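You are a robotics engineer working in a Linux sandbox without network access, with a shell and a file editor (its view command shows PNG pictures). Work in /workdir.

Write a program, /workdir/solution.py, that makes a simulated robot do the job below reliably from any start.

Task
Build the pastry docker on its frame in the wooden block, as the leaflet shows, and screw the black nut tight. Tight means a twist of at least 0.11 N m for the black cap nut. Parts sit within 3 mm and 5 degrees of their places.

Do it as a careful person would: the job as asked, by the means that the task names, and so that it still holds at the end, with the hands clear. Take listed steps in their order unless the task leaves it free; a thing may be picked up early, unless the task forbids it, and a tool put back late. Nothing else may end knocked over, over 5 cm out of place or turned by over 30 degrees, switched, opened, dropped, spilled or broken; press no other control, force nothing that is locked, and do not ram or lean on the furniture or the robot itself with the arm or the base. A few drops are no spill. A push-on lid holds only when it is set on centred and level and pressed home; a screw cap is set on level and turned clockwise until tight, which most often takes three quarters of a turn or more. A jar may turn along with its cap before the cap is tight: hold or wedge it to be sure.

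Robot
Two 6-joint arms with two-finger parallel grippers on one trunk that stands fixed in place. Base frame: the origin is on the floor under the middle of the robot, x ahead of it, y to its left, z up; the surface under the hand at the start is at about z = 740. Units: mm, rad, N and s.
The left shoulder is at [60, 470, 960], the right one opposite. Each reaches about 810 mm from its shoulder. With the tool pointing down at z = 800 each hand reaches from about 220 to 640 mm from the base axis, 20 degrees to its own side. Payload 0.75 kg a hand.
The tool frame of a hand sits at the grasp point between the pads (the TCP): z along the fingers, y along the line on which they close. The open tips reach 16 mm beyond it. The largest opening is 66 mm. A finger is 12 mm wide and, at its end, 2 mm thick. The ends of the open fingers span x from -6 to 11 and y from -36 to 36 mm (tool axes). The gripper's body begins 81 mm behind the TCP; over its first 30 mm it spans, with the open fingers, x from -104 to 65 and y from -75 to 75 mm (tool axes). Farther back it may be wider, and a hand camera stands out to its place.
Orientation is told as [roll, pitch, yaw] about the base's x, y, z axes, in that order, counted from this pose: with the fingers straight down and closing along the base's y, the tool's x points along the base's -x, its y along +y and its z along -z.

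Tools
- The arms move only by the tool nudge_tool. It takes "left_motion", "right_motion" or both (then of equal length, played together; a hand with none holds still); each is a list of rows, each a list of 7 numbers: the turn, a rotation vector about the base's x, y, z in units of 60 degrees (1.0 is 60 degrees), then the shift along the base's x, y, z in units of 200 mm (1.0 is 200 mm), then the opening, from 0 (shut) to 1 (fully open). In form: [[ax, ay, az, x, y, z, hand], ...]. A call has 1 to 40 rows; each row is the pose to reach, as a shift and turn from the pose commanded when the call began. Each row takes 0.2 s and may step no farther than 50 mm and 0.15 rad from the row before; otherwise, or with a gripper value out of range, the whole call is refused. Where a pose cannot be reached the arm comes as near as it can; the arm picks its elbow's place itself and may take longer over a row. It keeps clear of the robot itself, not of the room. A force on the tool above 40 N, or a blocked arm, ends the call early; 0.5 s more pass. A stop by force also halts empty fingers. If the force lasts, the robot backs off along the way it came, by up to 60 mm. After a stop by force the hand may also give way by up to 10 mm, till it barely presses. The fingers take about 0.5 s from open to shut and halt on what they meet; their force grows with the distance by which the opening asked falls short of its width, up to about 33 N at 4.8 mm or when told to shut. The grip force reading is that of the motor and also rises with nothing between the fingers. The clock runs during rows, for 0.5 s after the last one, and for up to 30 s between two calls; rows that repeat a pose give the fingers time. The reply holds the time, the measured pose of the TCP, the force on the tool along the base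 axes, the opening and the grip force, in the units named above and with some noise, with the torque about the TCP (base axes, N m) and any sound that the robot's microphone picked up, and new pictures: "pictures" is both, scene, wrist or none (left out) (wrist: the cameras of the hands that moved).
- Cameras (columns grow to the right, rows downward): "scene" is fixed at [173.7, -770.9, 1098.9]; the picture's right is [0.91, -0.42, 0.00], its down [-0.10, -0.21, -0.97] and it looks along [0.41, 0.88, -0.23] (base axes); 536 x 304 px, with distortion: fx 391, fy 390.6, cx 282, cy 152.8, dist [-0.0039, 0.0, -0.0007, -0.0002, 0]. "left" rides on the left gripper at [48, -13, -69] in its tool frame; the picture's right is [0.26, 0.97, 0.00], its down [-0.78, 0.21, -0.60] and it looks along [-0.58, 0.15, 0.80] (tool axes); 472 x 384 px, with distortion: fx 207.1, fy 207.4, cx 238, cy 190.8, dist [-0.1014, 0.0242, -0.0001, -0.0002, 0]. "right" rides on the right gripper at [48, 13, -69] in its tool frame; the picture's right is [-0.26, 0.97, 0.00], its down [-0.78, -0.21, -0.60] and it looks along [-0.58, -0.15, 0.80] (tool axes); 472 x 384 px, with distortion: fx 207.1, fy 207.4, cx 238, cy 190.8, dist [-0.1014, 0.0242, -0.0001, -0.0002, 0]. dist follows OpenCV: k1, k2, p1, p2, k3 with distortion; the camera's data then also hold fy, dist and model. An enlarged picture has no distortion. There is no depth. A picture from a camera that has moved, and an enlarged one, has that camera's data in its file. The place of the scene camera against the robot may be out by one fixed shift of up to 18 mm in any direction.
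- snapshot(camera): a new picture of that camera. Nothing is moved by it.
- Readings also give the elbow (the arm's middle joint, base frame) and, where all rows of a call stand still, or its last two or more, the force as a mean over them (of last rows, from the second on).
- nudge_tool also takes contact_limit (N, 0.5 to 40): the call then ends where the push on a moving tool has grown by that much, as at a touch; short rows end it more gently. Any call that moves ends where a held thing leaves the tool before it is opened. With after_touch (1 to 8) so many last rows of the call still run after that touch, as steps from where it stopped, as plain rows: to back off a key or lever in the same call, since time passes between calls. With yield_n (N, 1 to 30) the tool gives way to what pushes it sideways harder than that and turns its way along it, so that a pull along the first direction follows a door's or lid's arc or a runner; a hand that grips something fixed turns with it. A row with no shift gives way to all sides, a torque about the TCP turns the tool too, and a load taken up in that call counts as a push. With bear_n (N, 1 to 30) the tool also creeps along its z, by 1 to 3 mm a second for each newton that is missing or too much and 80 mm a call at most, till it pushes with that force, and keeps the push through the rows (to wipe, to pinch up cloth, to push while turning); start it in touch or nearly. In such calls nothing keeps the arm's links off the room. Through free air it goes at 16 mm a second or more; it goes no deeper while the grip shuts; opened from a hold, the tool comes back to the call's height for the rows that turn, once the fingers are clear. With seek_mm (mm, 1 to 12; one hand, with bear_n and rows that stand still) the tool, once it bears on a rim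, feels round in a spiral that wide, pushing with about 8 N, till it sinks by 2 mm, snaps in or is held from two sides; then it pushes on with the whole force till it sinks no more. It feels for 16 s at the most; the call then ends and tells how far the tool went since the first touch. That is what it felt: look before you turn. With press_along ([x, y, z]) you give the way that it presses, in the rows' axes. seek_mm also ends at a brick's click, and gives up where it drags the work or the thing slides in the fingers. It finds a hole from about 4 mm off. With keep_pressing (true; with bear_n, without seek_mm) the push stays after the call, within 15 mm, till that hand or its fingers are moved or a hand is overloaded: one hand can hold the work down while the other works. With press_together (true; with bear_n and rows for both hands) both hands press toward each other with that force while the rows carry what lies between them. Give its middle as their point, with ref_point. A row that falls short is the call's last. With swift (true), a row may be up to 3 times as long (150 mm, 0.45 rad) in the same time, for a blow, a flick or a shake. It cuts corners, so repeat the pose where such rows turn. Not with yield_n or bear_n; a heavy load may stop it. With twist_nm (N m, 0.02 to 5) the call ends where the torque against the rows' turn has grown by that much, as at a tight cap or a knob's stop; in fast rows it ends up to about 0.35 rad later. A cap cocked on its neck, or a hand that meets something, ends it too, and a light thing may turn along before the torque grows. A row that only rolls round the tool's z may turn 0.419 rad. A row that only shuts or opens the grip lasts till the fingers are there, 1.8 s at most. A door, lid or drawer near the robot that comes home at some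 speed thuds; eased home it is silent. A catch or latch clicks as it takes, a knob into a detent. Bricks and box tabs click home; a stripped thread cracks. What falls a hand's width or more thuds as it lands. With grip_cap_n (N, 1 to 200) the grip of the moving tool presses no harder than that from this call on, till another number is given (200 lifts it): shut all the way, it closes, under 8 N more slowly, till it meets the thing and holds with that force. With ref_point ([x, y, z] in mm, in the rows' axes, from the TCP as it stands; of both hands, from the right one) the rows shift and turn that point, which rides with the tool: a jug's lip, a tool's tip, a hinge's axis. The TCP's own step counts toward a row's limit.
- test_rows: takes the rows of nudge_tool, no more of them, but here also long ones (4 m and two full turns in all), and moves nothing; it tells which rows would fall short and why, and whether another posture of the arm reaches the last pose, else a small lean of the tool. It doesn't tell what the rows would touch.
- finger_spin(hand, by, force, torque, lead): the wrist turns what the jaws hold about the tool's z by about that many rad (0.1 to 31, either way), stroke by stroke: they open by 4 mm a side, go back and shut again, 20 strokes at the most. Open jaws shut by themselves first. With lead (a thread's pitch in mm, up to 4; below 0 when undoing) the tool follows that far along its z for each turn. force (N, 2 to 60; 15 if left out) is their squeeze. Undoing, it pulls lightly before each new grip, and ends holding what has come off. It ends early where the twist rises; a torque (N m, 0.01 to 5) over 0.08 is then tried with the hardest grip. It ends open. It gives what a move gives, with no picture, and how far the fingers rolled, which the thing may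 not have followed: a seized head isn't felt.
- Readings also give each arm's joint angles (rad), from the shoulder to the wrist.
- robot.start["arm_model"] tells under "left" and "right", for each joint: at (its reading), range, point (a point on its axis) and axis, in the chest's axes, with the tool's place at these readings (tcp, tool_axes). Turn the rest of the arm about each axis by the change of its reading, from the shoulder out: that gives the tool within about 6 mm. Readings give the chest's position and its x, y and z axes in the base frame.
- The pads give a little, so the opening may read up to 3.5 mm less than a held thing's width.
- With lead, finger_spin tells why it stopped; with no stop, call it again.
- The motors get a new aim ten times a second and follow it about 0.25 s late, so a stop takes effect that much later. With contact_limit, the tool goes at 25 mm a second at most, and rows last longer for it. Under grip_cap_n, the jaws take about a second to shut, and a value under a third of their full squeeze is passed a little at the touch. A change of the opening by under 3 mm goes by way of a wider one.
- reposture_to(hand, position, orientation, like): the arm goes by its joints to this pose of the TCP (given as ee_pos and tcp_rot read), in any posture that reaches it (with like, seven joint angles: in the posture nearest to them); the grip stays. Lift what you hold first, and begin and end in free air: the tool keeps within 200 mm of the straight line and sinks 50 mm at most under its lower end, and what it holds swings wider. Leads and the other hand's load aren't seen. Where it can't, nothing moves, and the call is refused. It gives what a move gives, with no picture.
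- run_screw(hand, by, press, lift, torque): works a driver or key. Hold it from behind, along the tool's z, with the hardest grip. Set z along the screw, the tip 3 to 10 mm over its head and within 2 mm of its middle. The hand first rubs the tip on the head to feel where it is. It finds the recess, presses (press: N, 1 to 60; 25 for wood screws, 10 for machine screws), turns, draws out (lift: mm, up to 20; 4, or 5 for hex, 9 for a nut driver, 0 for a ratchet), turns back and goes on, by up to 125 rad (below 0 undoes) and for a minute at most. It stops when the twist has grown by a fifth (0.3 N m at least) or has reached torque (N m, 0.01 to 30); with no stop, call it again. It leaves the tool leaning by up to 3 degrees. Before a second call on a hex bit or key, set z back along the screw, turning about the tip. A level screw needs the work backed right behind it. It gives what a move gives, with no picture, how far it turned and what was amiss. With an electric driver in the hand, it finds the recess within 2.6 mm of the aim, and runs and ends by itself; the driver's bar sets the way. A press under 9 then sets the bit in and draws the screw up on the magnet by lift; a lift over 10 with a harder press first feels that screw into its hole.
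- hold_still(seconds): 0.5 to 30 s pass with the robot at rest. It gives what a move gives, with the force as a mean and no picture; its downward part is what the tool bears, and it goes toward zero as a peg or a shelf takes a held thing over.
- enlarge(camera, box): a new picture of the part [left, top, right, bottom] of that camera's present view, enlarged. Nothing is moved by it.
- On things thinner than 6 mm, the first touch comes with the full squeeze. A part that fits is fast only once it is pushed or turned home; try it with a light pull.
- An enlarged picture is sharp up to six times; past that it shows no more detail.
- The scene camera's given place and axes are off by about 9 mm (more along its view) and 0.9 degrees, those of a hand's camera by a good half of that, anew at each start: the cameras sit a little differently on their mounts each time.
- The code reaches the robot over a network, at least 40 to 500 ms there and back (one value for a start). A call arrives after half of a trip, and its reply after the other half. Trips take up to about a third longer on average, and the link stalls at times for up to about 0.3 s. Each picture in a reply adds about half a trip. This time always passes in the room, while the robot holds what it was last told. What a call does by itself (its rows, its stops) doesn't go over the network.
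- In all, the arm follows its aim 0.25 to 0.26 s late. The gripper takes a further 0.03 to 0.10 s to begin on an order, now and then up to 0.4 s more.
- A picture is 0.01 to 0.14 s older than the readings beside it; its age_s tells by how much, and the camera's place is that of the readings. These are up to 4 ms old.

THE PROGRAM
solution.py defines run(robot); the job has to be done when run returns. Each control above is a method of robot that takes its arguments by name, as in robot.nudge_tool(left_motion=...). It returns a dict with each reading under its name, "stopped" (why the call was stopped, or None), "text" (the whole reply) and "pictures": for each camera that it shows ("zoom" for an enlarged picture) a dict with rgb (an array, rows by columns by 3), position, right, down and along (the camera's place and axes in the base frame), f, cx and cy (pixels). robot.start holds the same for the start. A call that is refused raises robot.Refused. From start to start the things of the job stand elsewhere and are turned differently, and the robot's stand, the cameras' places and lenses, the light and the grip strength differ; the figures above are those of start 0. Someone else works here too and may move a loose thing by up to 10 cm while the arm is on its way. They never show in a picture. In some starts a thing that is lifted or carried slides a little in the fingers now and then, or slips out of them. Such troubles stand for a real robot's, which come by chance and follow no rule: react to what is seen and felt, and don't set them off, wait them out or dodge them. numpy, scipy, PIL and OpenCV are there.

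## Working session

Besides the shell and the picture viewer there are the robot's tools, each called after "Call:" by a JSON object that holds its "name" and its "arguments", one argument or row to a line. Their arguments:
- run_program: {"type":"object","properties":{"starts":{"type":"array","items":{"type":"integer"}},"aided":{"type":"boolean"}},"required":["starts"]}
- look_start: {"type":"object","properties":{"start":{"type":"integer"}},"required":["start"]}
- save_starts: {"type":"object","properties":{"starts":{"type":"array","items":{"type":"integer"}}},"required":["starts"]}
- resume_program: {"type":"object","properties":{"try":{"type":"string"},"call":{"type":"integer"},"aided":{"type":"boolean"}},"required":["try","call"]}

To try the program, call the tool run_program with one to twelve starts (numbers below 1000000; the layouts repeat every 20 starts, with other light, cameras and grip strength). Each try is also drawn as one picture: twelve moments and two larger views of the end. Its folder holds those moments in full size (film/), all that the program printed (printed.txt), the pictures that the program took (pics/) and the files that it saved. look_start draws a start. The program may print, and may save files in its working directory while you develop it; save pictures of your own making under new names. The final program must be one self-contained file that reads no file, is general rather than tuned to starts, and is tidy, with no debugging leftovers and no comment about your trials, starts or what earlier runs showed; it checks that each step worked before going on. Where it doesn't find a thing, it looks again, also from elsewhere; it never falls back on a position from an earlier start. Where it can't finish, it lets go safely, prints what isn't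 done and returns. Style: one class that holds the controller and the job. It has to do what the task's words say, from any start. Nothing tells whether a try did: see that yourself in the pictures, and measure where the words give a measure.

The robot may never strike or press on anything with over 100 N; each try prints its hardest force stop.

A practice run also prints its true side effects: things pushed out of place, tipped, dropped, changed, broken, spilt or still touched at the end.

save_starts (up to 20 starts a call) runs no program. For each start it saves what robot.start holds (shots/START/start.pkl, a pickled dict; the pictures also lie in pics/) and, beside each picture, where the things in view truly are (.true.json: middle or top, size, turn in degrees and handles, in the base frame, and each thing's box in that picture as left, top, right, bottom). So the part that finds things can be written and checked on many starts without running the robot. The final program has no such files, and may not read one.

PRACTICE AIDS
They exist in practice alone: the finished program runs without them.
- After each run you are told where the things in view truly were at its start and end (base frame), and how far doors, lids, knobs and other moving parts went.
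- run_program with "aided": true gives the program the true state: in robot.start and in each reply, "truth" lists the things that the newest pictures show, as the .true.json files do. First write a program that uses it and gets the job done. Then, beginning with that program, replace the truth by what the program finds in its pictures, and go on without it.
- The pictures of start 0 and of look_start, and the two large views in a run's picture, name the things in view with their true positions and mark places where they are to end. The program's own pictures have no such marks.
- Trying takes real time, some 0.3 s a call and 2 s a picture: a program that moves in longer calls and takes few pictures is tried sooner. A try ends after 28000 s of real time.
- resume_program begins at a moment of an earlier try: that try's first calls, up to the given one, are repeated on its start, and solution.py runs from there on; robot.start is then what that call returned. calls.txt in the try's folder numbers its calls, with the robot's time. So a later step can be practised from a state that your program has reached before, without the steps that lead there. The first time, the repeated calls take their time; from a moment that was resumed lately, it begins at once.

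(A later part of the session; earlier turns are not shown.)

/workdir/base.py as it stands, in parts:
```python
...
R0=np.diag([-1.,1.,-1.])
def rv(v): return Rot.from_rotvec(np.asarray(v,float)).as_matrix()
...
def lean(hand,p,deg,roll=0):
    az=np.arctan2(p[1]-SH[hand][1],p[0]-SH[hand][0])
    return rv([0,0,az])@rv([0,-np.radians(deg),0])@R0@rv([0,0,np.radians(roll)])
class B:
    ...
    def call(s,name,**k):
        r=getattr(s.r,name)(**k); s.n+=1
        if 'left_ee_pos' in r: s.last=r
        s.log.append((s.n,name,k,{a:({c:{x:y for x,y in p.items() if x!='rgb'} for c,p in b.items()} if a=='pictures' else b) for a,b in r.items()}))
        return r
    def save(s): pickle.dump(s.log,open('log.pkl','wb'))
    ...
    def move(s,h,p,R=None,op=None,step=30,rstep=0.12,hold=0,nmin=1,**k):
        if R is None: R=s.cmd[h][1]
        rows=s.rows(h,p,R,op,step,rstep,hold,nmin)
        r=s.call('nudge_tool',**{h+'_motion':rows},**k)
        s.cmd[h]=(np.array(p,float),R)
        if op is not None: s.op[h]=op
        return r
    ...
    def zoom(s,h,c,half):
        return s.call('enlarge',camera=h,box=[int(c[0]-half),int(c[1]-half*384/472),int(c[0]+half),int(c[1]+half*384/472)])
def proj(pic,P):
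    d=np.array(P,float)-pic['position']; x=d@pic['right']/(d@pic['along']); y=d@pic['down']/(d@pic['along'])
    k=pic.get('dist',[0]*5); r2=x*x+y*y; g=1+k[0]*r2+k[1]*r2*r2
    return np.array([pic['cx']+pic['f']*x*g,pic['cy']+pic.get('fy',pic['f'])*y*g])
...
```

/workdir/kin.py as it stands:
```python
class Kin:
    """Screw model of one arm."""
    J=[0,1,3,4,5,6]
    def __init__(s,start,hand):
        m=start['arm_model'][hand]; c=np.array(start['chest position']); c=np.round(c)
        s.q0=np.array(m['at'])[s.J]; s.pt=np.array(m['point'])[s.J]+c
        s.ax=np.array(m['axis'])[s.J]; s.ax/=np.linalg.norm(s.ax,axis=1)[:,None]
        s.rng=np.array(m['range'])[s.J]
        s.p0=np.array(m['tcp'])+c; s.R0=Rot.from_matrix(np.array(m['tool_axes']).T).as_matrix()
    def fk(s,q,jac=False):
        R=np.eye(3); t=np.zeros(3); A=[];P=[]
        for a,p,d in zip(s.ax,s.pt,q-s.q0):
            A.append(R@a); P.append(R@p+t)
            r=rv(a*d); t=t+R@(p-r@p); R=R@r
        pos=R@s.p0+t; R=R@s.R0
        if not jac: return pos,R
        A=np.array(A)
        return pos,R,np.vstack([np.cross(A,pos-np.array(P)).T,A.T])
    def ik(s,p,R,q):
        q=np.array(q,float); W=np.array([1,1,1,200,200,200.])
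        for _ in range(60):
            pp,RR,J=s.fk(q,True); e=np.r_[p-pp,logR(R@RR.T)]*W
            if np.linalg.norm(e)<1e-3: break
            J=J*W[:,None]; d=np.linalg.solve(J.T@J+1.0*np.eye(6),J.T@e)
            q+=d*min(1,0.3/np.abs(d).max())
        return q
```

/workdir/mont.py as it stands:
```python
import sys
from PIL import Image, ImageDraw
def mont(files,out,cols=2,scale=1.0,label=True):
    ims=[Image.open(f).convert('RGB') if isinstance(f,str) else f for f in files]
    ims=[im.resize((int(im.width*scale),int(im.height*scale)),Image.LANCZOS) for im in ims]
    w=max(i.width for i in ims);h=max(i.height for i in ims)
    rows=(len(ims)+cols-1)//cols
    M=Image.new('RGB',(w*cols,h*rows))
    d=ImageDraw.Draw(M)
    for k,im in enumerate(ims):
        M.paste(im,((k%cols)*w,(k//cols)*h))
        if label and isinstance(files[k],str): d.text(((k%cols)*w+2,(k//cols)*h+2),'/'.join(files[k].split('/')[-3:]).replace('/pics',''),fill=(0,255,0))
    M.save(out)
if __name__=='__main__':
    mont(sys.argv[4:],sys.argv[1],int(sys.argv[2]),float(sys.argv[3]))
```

Call:
{"name": "run_program", "arguments": {
  "starts": [0,5]
}}

```text
start 0: the program ran to its end; ended at 53 s after 43 calls; force stops 0; side effects: none; picture: runs/005_start0/film.png
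truly, at the start (base frame, mm): spiked wheel middle [507.0, 216.0, 754.0], turned -91.0 degrees; red spacer middle [632.0, -216.0, 754.0], turned -93.0 degrees; spiked wheel middle [517.0, -220.0, 754.0], turned -81.0 degrees; red spacer middle [620.0, 209.0, 754.0], turned -91.0 degrees; spiked wheel middle [617.0, 296.0, 754.0], turned -71.0 degrees; red spacer middle [507.0, -308.0, 754.0], turned -93.0 degrees; spiked wheel middle [618.0, -305.0, 754.0], turned -86.0 degrees; black cap nut middle [512.0, 304.0, 757.0], turned -91.0 degrees; docker frame middle [536.0, -13.0, 817.0], turned -90.0 degrees; wooden assembly block middle [536.0, 0.0, 783.0], turned -90.0 degrees; yellow cutting board middle [566.0, 255.0, 744.0], turned -91.0 degrees; yellow cutting board middle [570.0, -263.0, 744.0], turned -93.0 degrees
truly, at the end (base frame, mm): spiked wheel middle [564.0, 207.0, 754.0], turned -93.0 degrees; red spacer middle [632.0, -216.0, 754.0], turned -93.0 degrees; spiked wheel middle [517.0, -220.0, 754.0], turned -81.0 degrees; red spacer middle [620.0, 209.0, 754.0], turned -91.0 degrees; spiked wheel middle [617.0, 296.0, 754.0], turned -71.0 degrees; red spacer middle [507.0, -308.0, 754.0], turned -93.0 degrees; spiked wheel middle [618.0, -305.0, 754.0], turned -86.0 degrees; black cap nut middle [512.0, 304.0, 757.0], turned -91.0 degrees; yellow cutting board middle [566.0, 255.0, 744.0], turned -91.0 degrees; wooden assembly block middle [536.0, 0.0, 783.0], turned -90.0 degrees; docker frame middle [536.0, -13.0, 817.0], turned -90.0 degrees; yellow cutting board middle [570.0, -263.0, 744.0], turned -93.0 degrees; docker leaflet middle [804.0, -58.0, 873.0], turned -90.0 degrees
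02, 1.269, 0.009] [ -0.4   5.1 -26.3]
22 hold [  4. -37. -10.   2.   1.  -8.] [0.717, 0.88, 0.756, -0.002, 1.269, 0.007] [ -0.8   5.  -25.8]
23 mv [ -4. -32.   5.   5. -10.  -8.] [0.459, 0.459, 1.656, -0.005, 0.75, 0.007] [ -4.1   0.  -15.1]
24 mv [-4. -5. -0.  7. -8. -8.] [0.459, 0.503, 1.696, -0.007, 0.642, 0.007] [-3.  -0.6 -2.9]
25 [25 25 25 25 25 25] [ 6. -6.  3. -1. -7.  3.] [0.464, 0.529, 1.71, 0.014, 0.654, 0.009] [ 0.1  3.1 -2.6]
26 [4 4 4 4 4 4] [ 4. -7.  0.  3. -9. -2.] [0.468, 0.534, 1.716, 0.012, 0.658, 0.016] [-1.4  3.2 -3.5]
27 [4 4 4 4 4 4] [ 3. -3. -4.  7.  2. -3.] [0.471, 0.534, 1.723, 0.01, 0.649, 0.019] [-0.8  2.6 -2.7]
28 [-45 -45 -45 -45 -45 -45] [ -5. -31. -12.  -1.  -9.  -5.] [0.452, 0.517, 1.7, -0.005, 0.637, -0.002] [-10.1   2.4 -20.1]
29 [-4 -4 -4 -4 -4 -4] [ -5. -33. -10.  -3.  -9.  -4.] [0.45, 0.515, 1.695, -0.005, 0.635, -0.005] [-10.1   1.7 -20.3]
30 [-4 -4 -4 -4 -4 -4] [ -6. -30. -13.  -5.  -4.  -1.] [0.449, 0.508, 1.695, -0.005, 0.628, -0.01] [ -9.6   1.  -19.4]
31 [25 25 25 25 25 25] [ 4. -5. -4.  6. -2. -0.] [0.454, 0.508, 1.703, -0.003, 0.639, 0.002] [-0.7  3.4 -3.5]
32 [4 4 4 4 4 4] [ 6. -4. -5. -2. -3.  2.] [0.454, 0.511, 1.707, 0.007, 0.642, 0.002] [-1.9  3.5 -4. ]
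33 [4 4 4 4 4 4] [ 5. -7. -4. -0.  2.  4.] [0.457, 0.518, 1.709, 0.007, 0.639, 0.002] [-0.6  3.3 -4.2]
34 [ 25 -25  25 -25  25 -25] [  6. -31.  -3.  -6.   2.  -2.] [0.471, 0.517, 1.726, 0.0, 0.651, -0.005] [ -3.4   4.3 -15.2]
35 [ 4 -4  4 -4  4 -4] [  5. -33.  -1.   2. -10.  -4.] [0.475, 0.515, 1.726, -0.01, 0.665, -0.005] [ -4.8   5.6 -16.8]
36 [ 4 -4  4 -4  4 -4] [  6. -32.  -3.   2.  -3.  -6.] [0.476, 0.51, 1.731, -0.012, 0.66, -0.005] [ -3.9   5.1 -16. ]
37 [-45  45 -45  45 -45  45] [ -6.  -6. -15.   3.  -6.   9.] [0.461, 0.529, 1.712, 0.01, 0.641, 0.003] [-8.   1.2 -7.2]
38 [-4  4 -4  4 -4  4] [ -4.  -7. -13.  -4.  -6.  11.] [0.457, 0.534, 1.707, 0.019, 0.639, 0.003] [-7.3  0.9 -7.9]
39 [-4  4 -4  4 -4  4] [ -7.  -7. -14.   5.  -3.  -1.] [0.457, 0.538, 1.705, 0.012, 0.634, 0.017] [-7.5  0.8 -8.1]
40 [ 25 -25  25 -25  25 -25] [  4. -33.   4.  -1.  -5.  -9.] [0.461, 0.539, 1.705, 0.005, 0.648, 0.012] [ -3.    4.3 -15.5]
41 [ 4 -4  4 -4  4 -4] [  7. -34.   1.  -7.  -4.  -1.] [0.461, 0.536, 1.71, 0.009, 0.649, 0.002] [ -3.4   4.5 -15.9]
42 [ 4 -4  4 -4  4 -4] [  2. -33.   0.   3.  -2.  -3.] [0.468, 0.531, 1.714, -0.003, 0.649, 0.002] [ -3.8   3.5 -16.4]
43 hold [  2. -31.  -2.   3.  -2.  -3.] [0.468, 0.529, 1.716, -0.003, 0.649, 0.002] [ -4.1   4.  -15.5]

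start 5: the program ran to its end; ended at 50 s after 43 calls; force stops 0; side effects: none; picture: runs/005_start5/film.png
truly, at the start (base frame, mm): spiked wheel middle [511.0, 197.0, 754.0], turned -89.0 degrees; red spacer middle [625.0, -182.0, 754.0], turned -85.0 degrees; spiked wheel middle [511.0, -202.0, 754.0], turned -73.0 degrees; red spacer middle [624.0, 195.0, 754.0], turned -89.0 degrees; spiked wheel middle [617.0, 282.0, 754.0], turned -69.0 degrees; red spacer middle [513.0, -290.0, 754.0], turned -85.0 degrees; spiked wheel middle [622.0, -273.0, 754.0], turned -78.0 degrees; black cap nut middle [512.0, 285.0, 757.0], turned -89.0 degrees; docker frame middle [536.0, -13.0, 817.0], turned -90.0 degrees; yellow cutting board middle [569.0, -237.0, 744.0], turned -85.0 degrees; wooden assembly block middle [536.0, 0.0, 783.0], turned -90.0 degrees; yellow cutting board middle [568.0, 238.0, 744.0], turned -89.0 degrees
truly, at the end (base frame, mm): spiked wheel middle [511.0, 197.0, 754.0], turned -89.0 degrees; red spacer middle [625.0, -182.0, 754.0], turned -85.0 degrees; spiked wheel middle [511.0, -202.0, 754.0], turned -73.0 degrees; red spacer middle [624.0, 195.0, 754.0], turned -89.0 degrees; spiked wheel middle [617.0, 282.0, 754.0], turned -69.0 degrees; red spacer middle [513.0, -290.0, 754.0], turned -85.0 degrees; spiked wheel middle [622.0, -273.0, 754.0], turned -78.0 degrees; black cap nut middle [512.0, 285.0, 757.0], turned -89.0 degrees; yellow cutting board middle [568.0, 238.0, 744.0], turned -89.0 degrees; wooden assembly block middle [536.0, 0.0, 783.0], turned -90.0 degrees; docker frame middle [536.0, -13.0, 817.0], turned -90.0 degrees; yellow cutting board middle [569.0, -237.0, 744.0], turned -85.0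 degrees; docker leaflet middle [836.0, 29.0, 873.0], turned -90.0 degrees
] [ -2.3   4.8 -24.9]
22 hold [  4. -35.  -4.  -2.  -9.  -4.] [0.717, 0.878, 0.75, 0.002, 1.279, 0.003] [ -2.3   4.4 -23.7]
23 mv [ -2. -30.  -4.   5.  -5.  -6.] [0.457, 0.457, 1.665, -0.005, 0.745, 0.005] [ -4.8   2.  -16.2]
24 mv [-1. -6. -2.  7. -5. -8.] [0.456, 0.504, 1.698, -0.007, 0.639, 0.007] [-2.6  1.1 -4.2]
25 [25 25 25 25 25 25] [  1.  -4. -11.   5.   3.  -0.] [0.469, 0.527, 1.724, 0.007, 0.644, 0.012] [-3.1  2.8 -5.2]
26 [4 4 4 4 4 4] [  1.  -4. -14.   5.  10.  -0.] [0.471, 0.531, 1.73, 0.009, 0.639, 0.014] [-3.   3.2 -5.3]
27 [4 4 4 4 4 4] [  2.  -3. -12.   0.   9.   2.] [0.473, 0.534, 1.731, 0.016, 0.642, 0.014] [-2.7  2.7 -4.7]
28 [-45 -45 -45 -45 -45 -45] [ -2. -38. -14.  -1.   0.  -2.] [0.45, 0.524, 1.702, -0.005, 0.628, -0.005] [ -9.8   2.9 -22.4]
29 [-4 -4 -4 -4 -4 -4] [ -5. -36. -15.  -1.  -1.   1.] [0.45, 0.518, 1.7, -0.007, 0.627, -0.01] [-10.2   2.1 -22.6]
30 [-4 -4 -4 -4 -4 -4] [ -4. -33. -14.  -5.  -4.   3.] [0.447, 0.511, 1.696, -0.005, 0.628, -0.014] [-10.4   1.8 -21. ]
31 [25 25 25 25 25 25] [ 1. -8. -6.  7.  5. -1.] [0.457, 0.511, 1.705, -0.005, 0.632, 0.003] [-1.6  1.9 -5.9]
32 [4 4 4 4 4 4] [ 1. -8. -7. -1. -0.  1.] [0.459, 0.515, 1.709, 0.005, 0.639, 0.003] [-2.8  2.1 -6.3]
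33 [4 4 4 4 4 4] [  4.  -6. -11.  -1.   6.   3.] [0.459, 0.517, 1.716, 0.007, 0.635, 0.003] [-2.3  3.5 -5.3]
34 [ 25 -25  25 -25  25 -25] [  5. -31.  -3.  -8.   2.  -2.] [0.473, 0.517, 1.726, 0.002, 0.651, -0.005] [ -4.2   3.6 -16.2]
35 [ 4 -4  4 -4  4 -4] [  5. -31. -10.   4.   7.  -4.] [0.475, 0.513, 1.735, -0.012, 0.648, -0.005] [ -4.6   5.3 -17.1]
36 [ 4 -4  4 -4  4 -4] [  6. -30. -10.  -0.   6.  -4.] [0.476, 0.508, 1.738, -0.01, 0.651, -0.007] [ -4.6   5.9 -17.2]
37 [-45  45 -45  45 -45  45] [ -1. -11. -13.  -4.  -2.  14.] [0.456, 0.534, 1.71, 0.016, 0.637, -0.002] [-6.9  2.8 -9.7]
38 [-4  4 -4  4 -4  4] [ -3. -11. -11.  -2.  -4.   9.] [0.456, 0.538, 1.705, 0.016, 0.637, 0.005] [-6.8  1.8 -9. ]
39 [-4  4 -4  4 -4  4] [ -3.  -8. -14.  -1.  -4.  11.] [0.454, 0.539, 1.705, 0.017, 0.635, 0.005] [-7.3  1.7 -8.8]
40 [ 25 -25  25 -25  25 -25] [  9. -35.   4.  -8.  -3.   0.] [0.457, 0.541, 1.705, 0.012, 0.646, 0.003] [ -2.5   4.7 -16.3]
41 [ 4 -4  4 -4  4 -4] [  5. -34.  -5.   2.   4.   1.] [0.463, 0.536, 1.716, 0.0, 0.641, 0.0] [ -3.5   5.  -17.4]
42 [ 4 -4  4 -4  4 -4] [  7. -34.  -2.  -0.   5.  -1.] [0.463, 0.532, 1.716, 0.0, 0.642, 0.0] [ -2.3   5.4 -16.7]
43 hold [  7. -33.  -3.  -0.   5.  -1.] [0.463, 0.531, 1.717, 0.0, 0.642, 0.0] [ -2.8   5.5 -16.5]
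```

```bash
cd /workdir; paste <(sed 's/  */ /g' runs/005_start0/printed.txt | cut -d']' -f1,2 | awk '{printf "%-62s\n",$0}') <(sed 's/  */ /g' runs/006_start5/printed.txt | cut -d']' -f2 )
```

```text
1 repost [ -3. -13. -14. 3. -2. -10.] [0.709, 0.932, 0.394, -0.003, 1.531, 0.009	
2 mv [ -3. -46. 6. 3. -12. -8.] [0.709, 0.913, 0.543, -0.003, 1.424, 0.007	
3 mv [ -3. -42. -3. 3. -7. -6.] [0.709, 0.885, 0.731, -0.003, 1.264, 0.005	
4 [25 25 25 25 25 25] [ 9. -13. -9. -1. 5. 7.                 	
5 [4 4 4 4 4 4] [ 9. -11. -13. -2. -2. 7.                     	
6 [4 4 4 4 4 4] [ 6. -7. -17. -0. 7. 6.                       	
7 [-45 -45 -45 -45 -45 -45] [ 0. -47. -2. -3. -11. 0.         	
8 [-4 -4 -4 -4 -4 -4] [ -2. -47. 0. -3. -11. -2.              	
9 [-4 -4 -4 -4 -4 -4] [ -4. -48. -0. 0. -10. -4.              	
10 [25 25 25 25 25 25] [ 6. -18. -13. 1. 2. 4.                	
11 [4 4 4 4 4 4] [ 6. -14. -10. 2. 2. 6.                      	
12 [4 4 4 4 4 4] [ 6. -11. -10. 2. -1. 6.                     	
13 [ 25 -25 25 -25 25 -25] [ 4. -36. 7. -1. -12. -7.          	
14 [ 4 -4 4 -4 4 -4] [ 5. -40. -6. 1. 0. -2.                  	
15 [ 4 -4 4 -4 4 -4] [ 5. -43. -3. 0. -1. -4.                 	
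16 [-45 45 -45 45 -45 45] [ -3. -15. -7. 1. -13. 5.           	
17 [-4 4 -4 4 -4 4] [ -5. -11. -8. 1. -9. 7.                  	
18 [-4 4 -4 4 -4 4] [ -6. -14. -7. 5. -8. 2.                  	
19 [ 25 -25 25 -25 25 -25] [ 4. -37. -7. 4. 1. -11.           	
20 [ 4 -4 4 -4 4 -4] [ 5. -38. -7. 2. -1. -8.                 	
21 [ 4 -4 4 -4 4 -4] [ 5. -38. -8. 2. 1. -10.                 	
22 hold [ 4. -37. -10. 2. 1. -8.] [0.717, 0.88, 0.756, -0.002, 1.269, 0.007	
23 mv [ -4. -32. 5. 5. -10. -8.] [0.459, 0.459, 1.656, -0.005, 0.75, 0.007	
24 mv [-4. -5. -0. 7. -8. -8.] [0.459, 0.503, 1.696, -0.007, 0.642, 0.007	
25 [25 25 25 25 25 25] [ 6. -6. 3. -1. -7. 3.                 	
26 [4 4 4 4 4 4] [ 4. -7. 0. 3. -9. -2.                       	
27 [4 4 4 4 4 4] [ 3. -3. -4. 7. 2. -3.                       	
28 [-45 -45 -45 -45 -45 -45] [ -5. -31. -12. -1. -9. -5.      	
29 [-4 -4 -4 -4 -4 -4] [ -5. -33. -10. -3. -9. -4.            	
30 [-4 -4 -4 -4 -4 -4] [ -6. -30. -13. -5. -4. -1.            	
31 [25 25 25 25 25 25] [ 4. -5. -4. 6. -2. -0.                	
32 [4 4 4 4 4 4] [ 6. -4. -5. -2. -3. 2.                      	
33 [4 4 4 4 4 4] [ 5. -7. -4. -0. 2. 4.                       	
34 [ 25 -25 25 -25 25 -25] [ 6. -31. -3. -6. 2. -2.           	
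35 [ 4 -4 4 -4 4 -4] [ 5. -33. -1. 2. -10. -4.                	
36 [ 4 -4 4 -4 4 -4] [ 6. -32. -3. 2. -3. -6.                 	
37 [-45 45 -45 45 -45 45] [ -6. -6. -15. 3. -6. 9.            	
38 [-4 4 -4 4 -4 4] [ -4. -7. -13. -4. -6. 11.                	
39 [-4 4 -4 4 -4 4] [ -7. -7. -14. 5. -3. -1.                 	
40 [ 25 -25 25 -25 25 -25] [ 4. -33. 4. -1. -5. -9.           	
41 [ 4 -4 4 -4 4 -4] [ 7. -34. 1. -7. -4. -1.                 	
42 [ 4 -4 4 -4 4 -4] [ 2. -33. 0. 3. -2. -3.                  	
43 hold [ 2. -31. -2. 3. -2. -3.] [0.468, 0.529, 1.716, -0.003, 0.649, 0.002	sed: can't read runs/006_start5/printed.txt: No such file or directory
```

```bash
cd /workdir; cat > e4.py <<'EOF'
def run(robot):
    b=B(robot); h='left'
    for hh in ('left','right'): b.cmd[hh]=(b.cmd[hh][0],R0)
    T={}
    for t in robot.start['truth']: T.setdefault(t['name'],[]).append(np.array(t['centre']))
    def view(P,size):
        pic=b.call('snapshot',camera=h)['pictures'][h]
        d=np.linalg.norm(P-pic['position'])
        b.zoom(h,proj(pic,P),max(39,207*size/d)); print(b.n,P,d)
    for name,size in (('black cap nut',35),('red spacer',30),('spiked wheel',48)):
        P=max(T[name],key=lambda p:p[1])
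        b.move(h,P+[0,0,120],lean(h,P,15))
        for l,dz in ((15,70),(15,42),(42,50)):
            b.move(h,P+[0,0,dz],lean(h,P,l)); view(P,size)
        b.move(h,P+[0,0,160],lean(h,P,20))
    ax=np.array([536,64.5,865.])
    b.move(h,ax+[0,0,80],lean(h,ax,18))
    for l,dz in ((18,70),(18,45),(45,40),(58,25)):
        b.move(h,ax+[0,0,dz],lean(h,ax,l)); view(ax-[0,0,4],20); b.zoom(h,proj(b.log[-2][3]['pictures'][h],ax-[0,0,70]),60)
    b.save()
EOF
cat base.py kin.py e4.py > solution.py
```

```text
(no output)
```

Call:
{"name": "run_program", "arguments": {
  "starts": [2],
  "aided": true
}}

```text
start 2: the program crashed; ended at 29 s after 46 calls; force stops 0; side effects: none; picture: runs/006_start2/film.png
truly, at the start (base frame, mm): spiked wheel middle [513.0, 200.0, 754.0], turned -91.0 degrees; red spacer middle [626.0, -200.0, 754.0], turned -90.0 degrees; spiked wheel middle [511.0, -210.0, 754.0], turned -78.0 degrees; red spacer middle [626.0, 192.0, 754.0], turned -91.0 degrees; spiked wheel middle [623.0, 280.0, 754.0], turned -71.0 degrees; red spacer middle [506.0, -298.0, 754.0], turned -90.0 degrees; spiked wheel middle [616.0, -290.0, 754.0], turned -83.0 degrees; black cap nut middle [518.0, 288.0, 757.0], turned -91.0 degrees; docker frame middle [536.0, -13.0, 817.0], turned -90.0 degrees; yellow cutting board middle [566.0, -250.0, 744.0], turned -90.0 degrees; wooden assembly block middle [536.0, 0.0, 783.0], turned -90.0 degrees; yellow cutting board middle [572.0, 239.0, 744.0], turned -91.0 degrees
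truly, at the end (base frame, mm): spiked wheel middle [513.0, 200.0, 754.0], turned -91.0 degrees; red spacer middle [626.0, -200.0, 754.0], turned -90.0 degrees; spiked wheel middle [511.0, -210.0, 754.0], turned -78.0 degrees; red spacer middle [626.0, 192.0, 754.0], turned -91.0 degrees; spiked wheel middle [623.0, 280.0, 754.0], turned -71.0 degrees; red spacer middle [506.0, -298.0, 754.0], turned -90.0 degrees; spiked wheel middle [616.0, -290.0, 754.0], turned -83.0 degrees; black cap nut middle [518.0, 288.0, 757.0], turned -91.0 degrees; docker frame middle [536.0, -13.0, 817.0], turned -90.0 degrees; wooden assembly block middle [536.0, 0.0, 783.0], turned -90.0 degrees; yellow cutting board middle [572.0, 239.0, 744.0], turned -91.0 degrees; docker leaflet middle [831.0, 25.0, 873.0], turned -92.0 degrees; yellow cutting board middle [566.0, -250.0, 744.0], turned -90.0 degrees
4 [518. 288. 757.] 146.07617875615446
7 [518. 288. 757.] 122.89747759819969
10 [518. 288. 757.] 109.78551817065852
15 [626. 192. 754.] 144.04242430617444
18 [626. 192. 754.] 120.03586963903749
21 [626. 192. 754.] 106.08058257758579
26 [623. 280. 754.] 144.7168960418928
29 [623. 280. 754.] 121.1494118846641
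32 [623. 280. 754.] 106.70674767792336
37 [536.   64.5 861. ] 141.7870233836651
41 [536.   64.5 861. ] 119.45250102028004
45 [536.   64.5 861. ] 98.54572542733654
Traceback (most recent call last):
  File "solution.py", line 100, in run
    b.move(h,ax+[0,0,dz],lean(h,ax,l)); view(ax-[0,0,4],20); b.zoom(h,proj(b.log[-2][3]['pictures'][h],ax-[0,0,70]),60)
                                                             ~~~~~~^^^^^^^^^^^^^^^^^^^^^^^^^^^^^^^^^^^^^^^^^^^^^^^^^^^^
  File "solution.py", line 42, in zoom
    return s.call('enlarge',camera=h,box=[int(c[0]-half),int(c[1]-half*384/472),int(c[0]+half),int(c[1]+half*384/472)])
           ~~~~~~^^^^^^^^^^^^^^^^^^^^^^^^^^^^^^^^^^^^^^^^^^^^^^^^^^^^^^^^^^^^^^^^^^^^^^^^^^^^^^^^^^^^^^^^^^^^^^^^^^^^^^
  File "solution.py", line 20, in call
    r=getattr(s.r,name)(**k); s.n+=1
Refused: -21 is not a number from 0 to 384
```

```bash
cd /workdir; P=runs/006_start2/pics; ls $P | grep png | tr '\n' ' '; python mont.py v/a.png 4 1.0 $(ls $P/*zoom.png | head -16)
```

```text
000_left.png 000_right.png 000_scene.png 003_left.png 004_zoom.png 006_left.png 007_zoom.png 010_left.png 011_zoom.png 015_left.png 016_zoom.png 019_left.png 020_zoom.png 022_left.png 023_zoom.png 028_left.png 029_zoom.png 031_left.png 032_zoom.png 034_left.png 035_zoom.png 040_left.png 041_zoom.png 042_zoom.png 044_left.png 045_zoom.png 046_zoom.png 049_left.png 050_zoom.png 
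```

View /workdir/v/a.png

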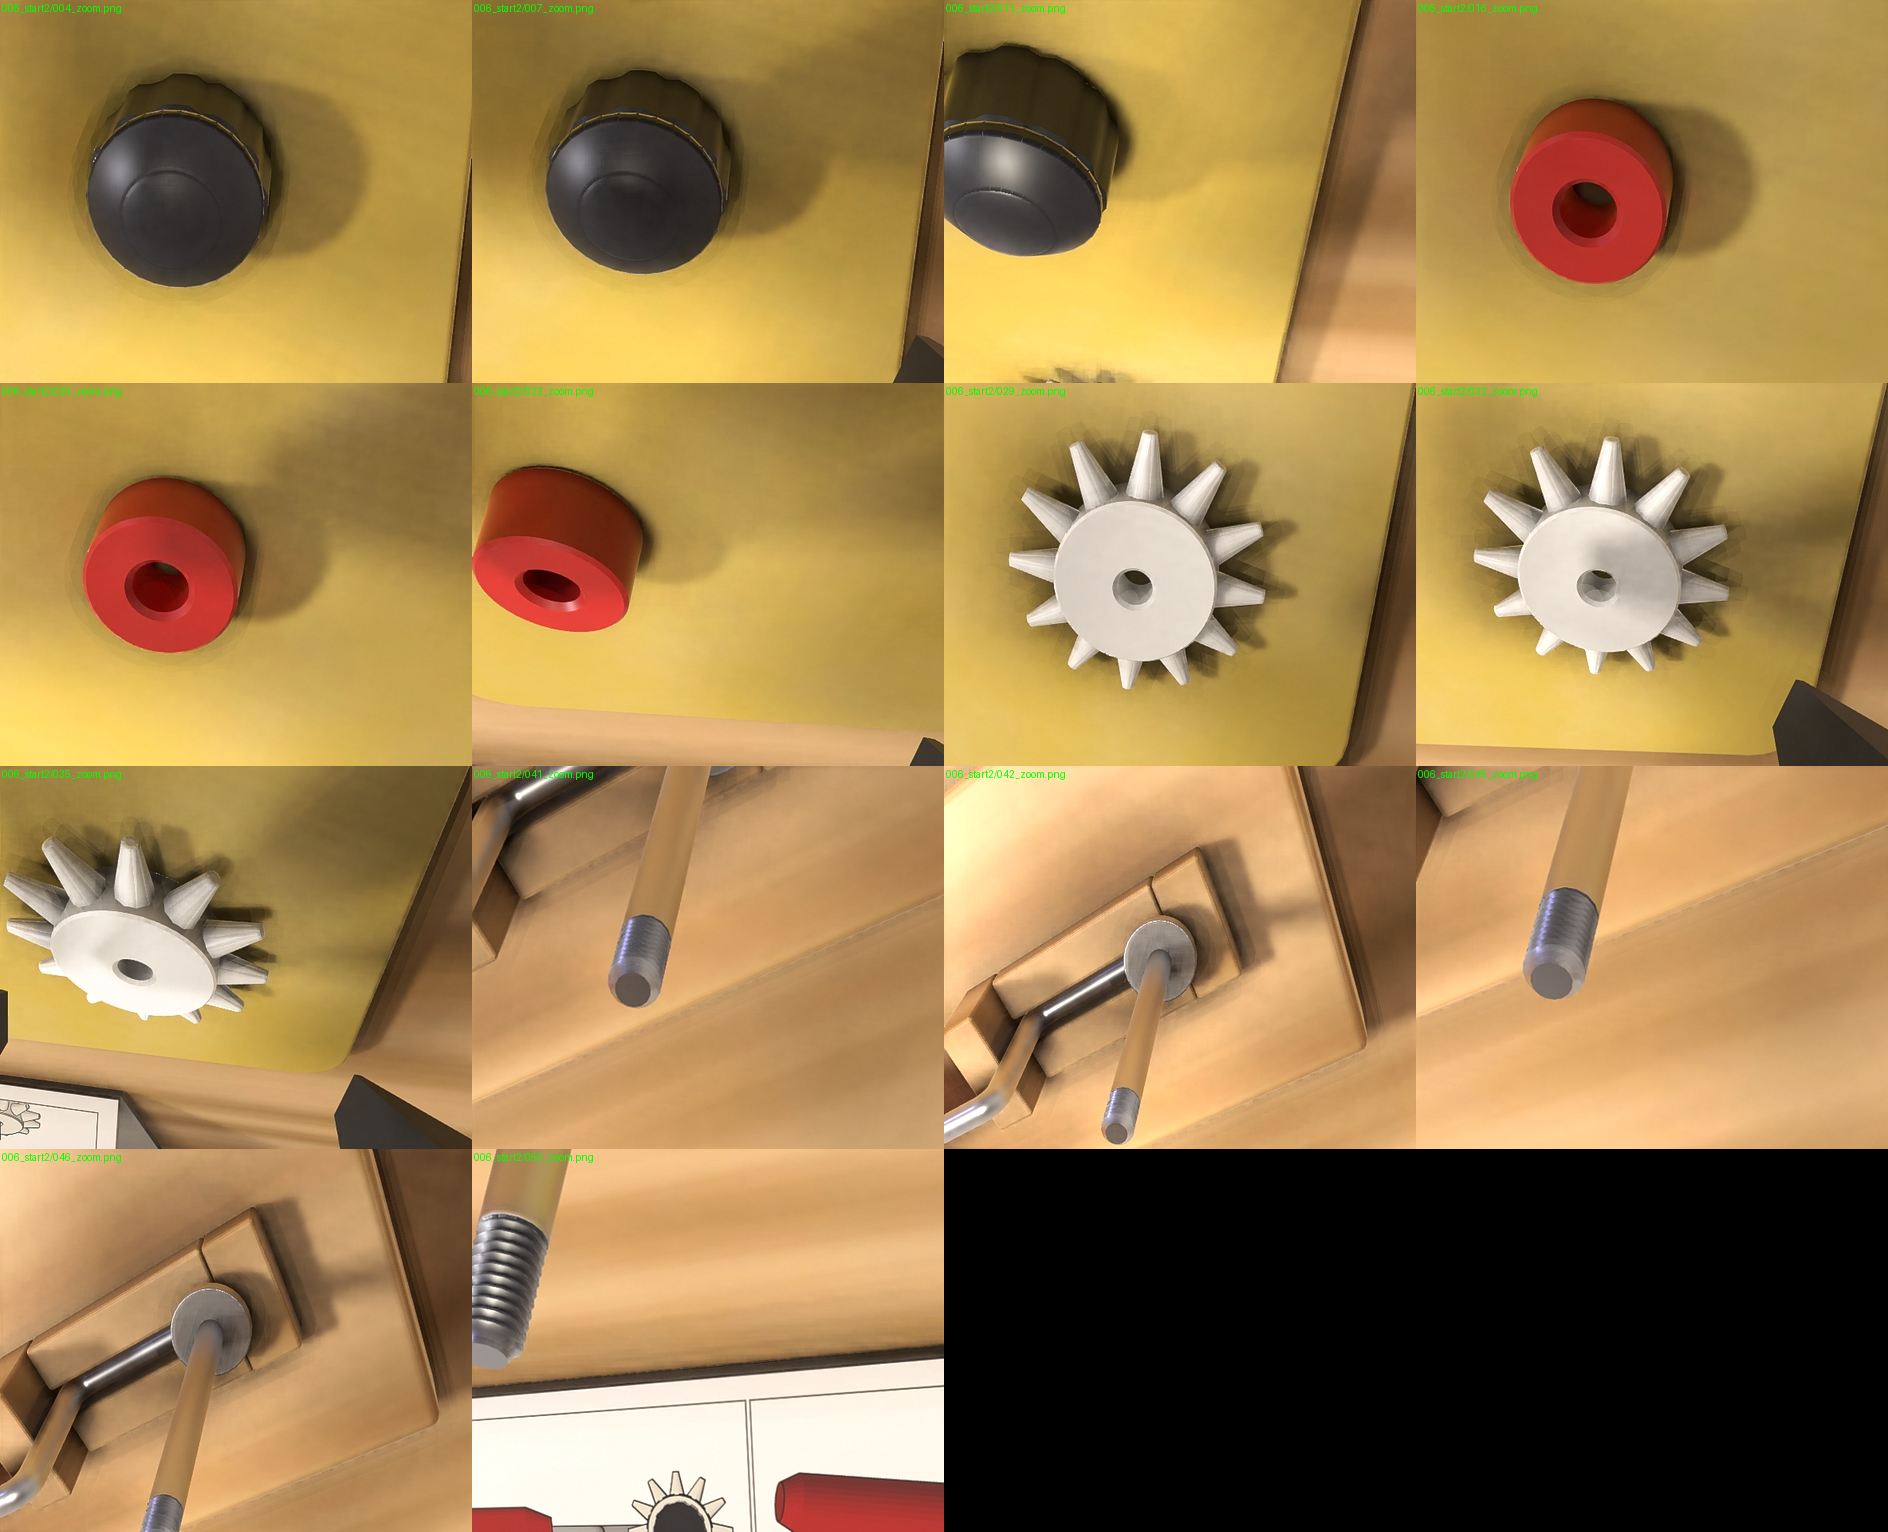

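```bash
cd /workdir; cat > dev.py <<'EOF'
import json,glob,pickle,numpy as np,cv2
from PIL import Image
from mont import mont
np.set_printoptions(precision=2,suppress=True,linewidth=200)
def load(f):
    f=f.replace('.png','').replace('.json','')
    c=json.load(open(f+'.json'))
    for k in('position','right','down','along'): c[k]=np.array(c[k])
    c['rgb']=np.array(Image.open(f+'.png').convert('RGB')); return c
EOF
python - <<'EOF'
from dev import *
exec(open('base.py').read())
P='runs/006_start2/pics/'
for n,X in (('004',(518,288,757)),('007',(518,288,757)),('011',(518,288,757)),('016',(626,192,754)),('023',(626,192,754)),('035',(623,280,754)),('041',(536,64.5,865)),('050',(536,64.5,865))):
    c=load(P+n+'_zoom'); print(n,proj(c,X),c['f'],c['cx'],c['cy'],c['position'])
print(open('runs/006_start2/pics/011_zoom.json').read())
EOF
```

```text
004 [238.27 200.25] 915.1 200.7 590.2 [451.9 299.  886.7]
007 [236.81 197.42] 792.8 213.7 431.6 [450.4 299.7 858.8]
011 [233.22 201.45] 681.8 172.0 480.7 [432.1 306.2 822.9]
016 [238.89 201.65] 1066.1 214.1 645.5 [561.5 210.9 880.9]
023 [236.85 199.66] 789.2 221.7 450.5 [541.1 221.3 810.6]
035 [235.58 202.62] 487.1 212.3 367.6 [535.4 295.6 812.9]
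041 [236.5 226. ] 1156.5 183.1 713.0 [475.4  98.2 984.1]
050 [228.8  242.84] 1123.7 179.7 528.1 [462.2 109.9 908.1]
{"position": [432.1, 306.2, 822.9], "right": [0.185, 0.9689, -0.1644], "down": [0.2736, 0.1098, 0.9556], "along": [0.9439, -0.2218, -0.2448], "f": 681.8, "cx": 172.0, "cy": 480.7, "age_s": 0.039}
```

```bash
cd /workdir; cat > fit0.py <<'EOF'
from dev import *
exec(open('base.py').read())
from scipy.optimize import least_squares
from scipy.ndimage import map_coordinates, gaussian_filter
def pj(c,P):
    d=P-c['position']; z=d@c['along']
    return np.stack([c['cx']+c['f']*(d@c['right'])/z,c['cy']+c['f']*(d@c['down'])/z],-1)
def ring(r,z,a):
    return np.c_[r*np.cos(a),r*np.sin(a),np.full(len(a),z)],np.c_[-np.sin(a),np.cos(a),0*a]
def sides(r0,z0,r1,z1,az,ts,eye):
    P=[];T=[]
    for sg in(1,-1):
        zm=(z0+z1)/2; rm=(r0+r1)/2; k=(r1-r0)/(z1-z0)
        a=az+sg*np.arccos(np.clip((rm+k*(eye[2]-zm))/np.hypot(*eye[:2]),-1,1))
        A=np.array([r0*np.cos(a),r0*np.sin(a),z0]);Bq=np.array([r1*np.cos(a),r1*np.sin(a),z1])
        P+= [A+(Bq-A)*t for t in ts]; T+=[(Bq-A)*sg]*len(ts)
    return np.array(P),np.array(T)
def wheel(s,eye):
    Rh,Rhole,rt,k,Rf=s; az=np.arctan2(eye[1],eye[0]); out=[ring(Rh,10,az+np.pi+np.linspace(-1.3,1.3,30)),ring(Rhole,10,np.linspace(0,6.28,24))]
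    for i in range(12):
        a=i*np.pi/6; u=np.array([np.cos(a),np.sin(a),0]); M=np.array([np.cross(u,[0,0,1]),[0,0,1],u]).T
        e=M.T@(eye-[0,0,5])
        P,T=sides(rt+k*5,20.5,rt,25.5,np.arctan2(e[1],e[0]),[0.1,.35,.6,.85],e)
        P2,T2=ring(rt,25.5,np.arctan2(e[1],e[0])+np.array([-.4,0,.4])+(np.pi if e[2]>25.5 else 0))
        out.append((np.r_[P,P2]@M.T+[0,0,5],np.r_[T,T2]@M.T))
    return [np.concatenate(x) for x in zip(*out)]
def spacer(s,eye):
    Rhole,bev,H=s; az=np.arctan2(eye[1],eye[0]); l=np.linspace(-1.35,1.35,30)
    return [np.concatenate(x) for x in zip(ring(9.5-bev,H,az+np.pi+l*.6),ring(9.5,bev,az+l),sides(9.5,1,9.5,9,az,np.linspace(0,1,8),eye),ring(Rhole,H,np.linspace(0,6.28,30)))]
def edges(img,uv,n,reach):
    s=np.arange(-reach-1,reach+1.01,.5); t=np.c_[-n[:,1],n[:,0]]
    Q=uv[:,None,None]+n[:,None,None]*s[None,:,None,None]+t[:,None,None]*np.array([-1.5,0,1.5])[None,None,:,None]
    V=np.stack([map_coordinates(img[...,c],[Q[...,1],Q[...,0]],order=1,mode='nearest').mean(2) for c in range(3)],-1)
    g=np.linalg.norm(V[:,2:]-V[:,:-2],axis=-1); s=s[1:-1]
    i=np.clip(np.argmax(g*np.exp(-(s/reach)**2),1),1,len(s)-2); r=np.arange(len(i))
    a,b,c=g[r,i-1],g[r,i],g[r,i+1]; ok=(b>=a)&(b>=c)
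    return s[i]+.25*(a-c)/np.minimum(a-2*b+c,-1e-6)*ok,b*ok
def fit(cs,model,s0,x0,free=True,reaches=(12,8,5,3,2,2)):
    ns=len(s0); x=np.r_[s0,np.ravel(x0)]
    imgs=[gaussian_filter(c['rgb'].astype(float),(.8,.8,0)) for c in cs]
    def pts(x,i):
        p=x[ns+6*i:ns+6*i+6]; R=rv([p[3],p[4],0])@rv([0,0,p[5]]); P,T=model(x[:ns],R.T@(cs[i]['position']-p[:3]))
        uv=pj(cs[i],P@R.T+p[:3]); t=pj(cs[i],(P+.01*T)@R.T+p[:3])-uv; t/=np.linalg.norm(t,axis=1)[:,None]
        return uv,np.c_[t[:,1],-t[:,0]]
    for it,reach in enumerate(reaches):
        D=[]
        for i in range(len(cs)):
            uv,n=pts(x,i); o,g=edges(imgs[i],uv,n,reach); D.append((uv+n*o[:,None],n,np.minimum(g/8,1)))
        def res(x): return np.concatenate([((pts(x,i)[0]-D[i][0])*D[i][1]).sum(1)*D[i][2] for i in range(len(cs))]+[(x[:ns]-s0)*(0.1 if free and it>1 else 1e3),(x[ns+5::6]-np.array(x0)[:,5])*.01])
        x=least_squares(res,x,loss='cauchy' if it>1 else 'soft_l1',f_scale=max(reach/4,.5),x_scale=np.r_[np.ones(ns),np.tile([1,1,1,.05,.05,.05],len(cs))],max_nfev=15).x
    ims=[]
    for i,c in enumerate(cs):
        im=cv2.resize(c['rgb'],None,fx=1.5,fy=1.5)
        for u in pts(x,i)[0]: cv2.circle(im,tuple(np.round((u+.5)*1.5-.5).astype(int)),1,(0,255,0),-1)
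        ims.append(Image.fromarray(im))
    print('shape',np.round(x[:ns],3).tolist(),'res',np.median(np.abs(res(x))))
    X=x[ns:].reshape(-1,6).copy(); X[:,3:]=np.degrees(X[:,3:]); print(X)
    return x,ims
def init(c,uv,X):
    d=c['along']+c['right']*(uv[0]-c['cx'])/c['f']+c['down']*(uv[1]-c['cy'])/c['f']
    return c['position']+d/np.linalg.norm(d)*np.linalg.norm(X-c['position'])-[0,0,10]
if __name__=='__main__':
    P='runs/006_start2/pics/';Q='runs/003_start0/pics/'
    cs=[load(f+'_zoom') for f in(P+'029',P+'032',P+'035',Q+'059',Q+'061')]
    x0=[]
    for c,uv,X,sp in zip(cs,[(189,203),(181,203),(133,203),(211,218),(204,210)],[(623,280,759)]*3+[(507,216,759)]*2,[-71]*3+[-91]*2):
        best=None
        p=init(c,uv,np.array(X)); img=gaussian_filter(c['rgb'].astype(float),(.8,.8,0))
        x0.append(np.r_[p,0,0,np.radians(sp)])
    x,ims=fit(cs,wheel,np.array([14.8,3.7,1.3,.2,0]),x0,reaches=(20,14,10,8,5,3,2,2))
    cs=[load(P+f+'_zoom') for f in('016','020','023')]
    x0=[np.r_[init(c,uv,np.array([626,192,759])),0,0,0] for c,uv in zip(cs,[(172,212),(160,204),(78,202)])]
    x,ims2=fit(cs,spacer,np.array([4,.5,10]),x0,reaches=(14,10,8,5,3,2,2))
    mont([i.crop((0,0,520,520)) for i in ims+ims2],'v/a.png',4)
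EOF
time python fit0.py
```

```text
shape [15.598, 4.26, 1.277, 0.221, -0.0] res 0.07223246157666452
[[620.44 271.95 750.62   2.2   -1.68 -70.28]
 [619.4  270.51 750.72   2.13  -1.66 -70.49]
 [614.96 261.98 751.93   0.31  -1.19 -72.21]
 [511.34 211.34 740.91   2.04  -0.9  -95.3 ]
 [510.43 209.89 740.77   1.98  -0.94 -95.39]]
shape [4.262, 0.636, 10.562] res 0.05459625406718718
[[623.35 184.95 750.14   1.18  -3.75 -10.31]
 [622.4  183.57 749.36   1.2   -3.08 -57.67]
 [616.3  175.83 751.06   0.07  -1.47 -39.54]]
real	1m13.725s
user	1m15.572s
sys	0m0.332s
```

View /workdir/v/a.png

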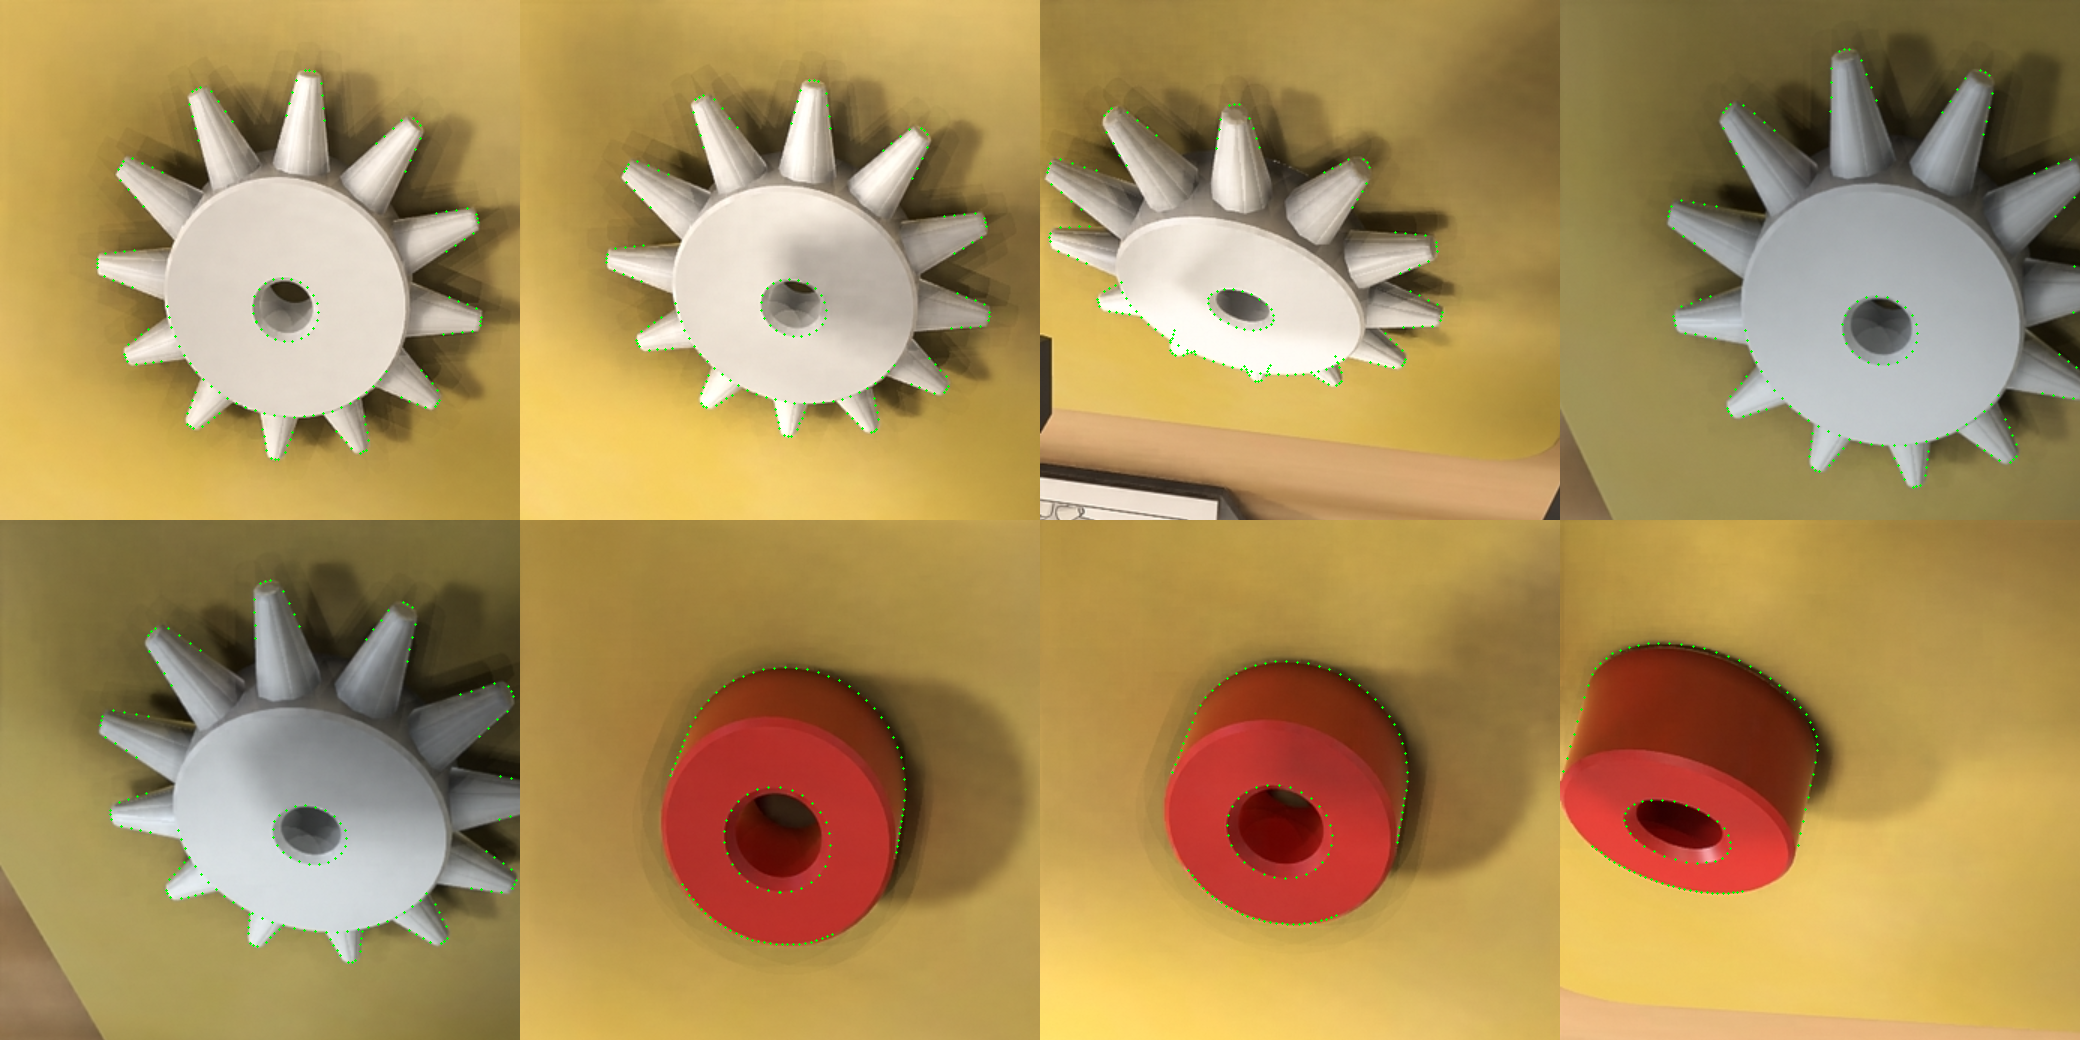

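```bash
cd /workdir; python - <<'EOF'
from dev import *
P='runs/006_start2/pics/'
def cr(f,box,s,g=1):
    im=Image.open(f).convert('RGB').crop(box); im=im.resize((int(im.width*s),int(im.height*s)),Image.BICUBIC)
    return Image.fromarray((255*(np.array(im)/255)**g).astype('uint8'))
mont([cr(P+'007_zoom.png',(60,55,280,285),2.3,.6),cr(P+'011_zoom.png',(0,35,220,265),2.3,.6),cr('runs/002_start0/pics/006_zoom.png',(70,75,120,120),10,.6),cr(P+'050_zoom.png',(0,40,130,235),2.7),cr(P+'045_zoom.png',(80,100,210,245),3.6),cr('runs/003_start0/pics/062_zoom.png',(395,65,455,120),9)],'v/a.png',3)
EOF
```

```text
(no output)
```

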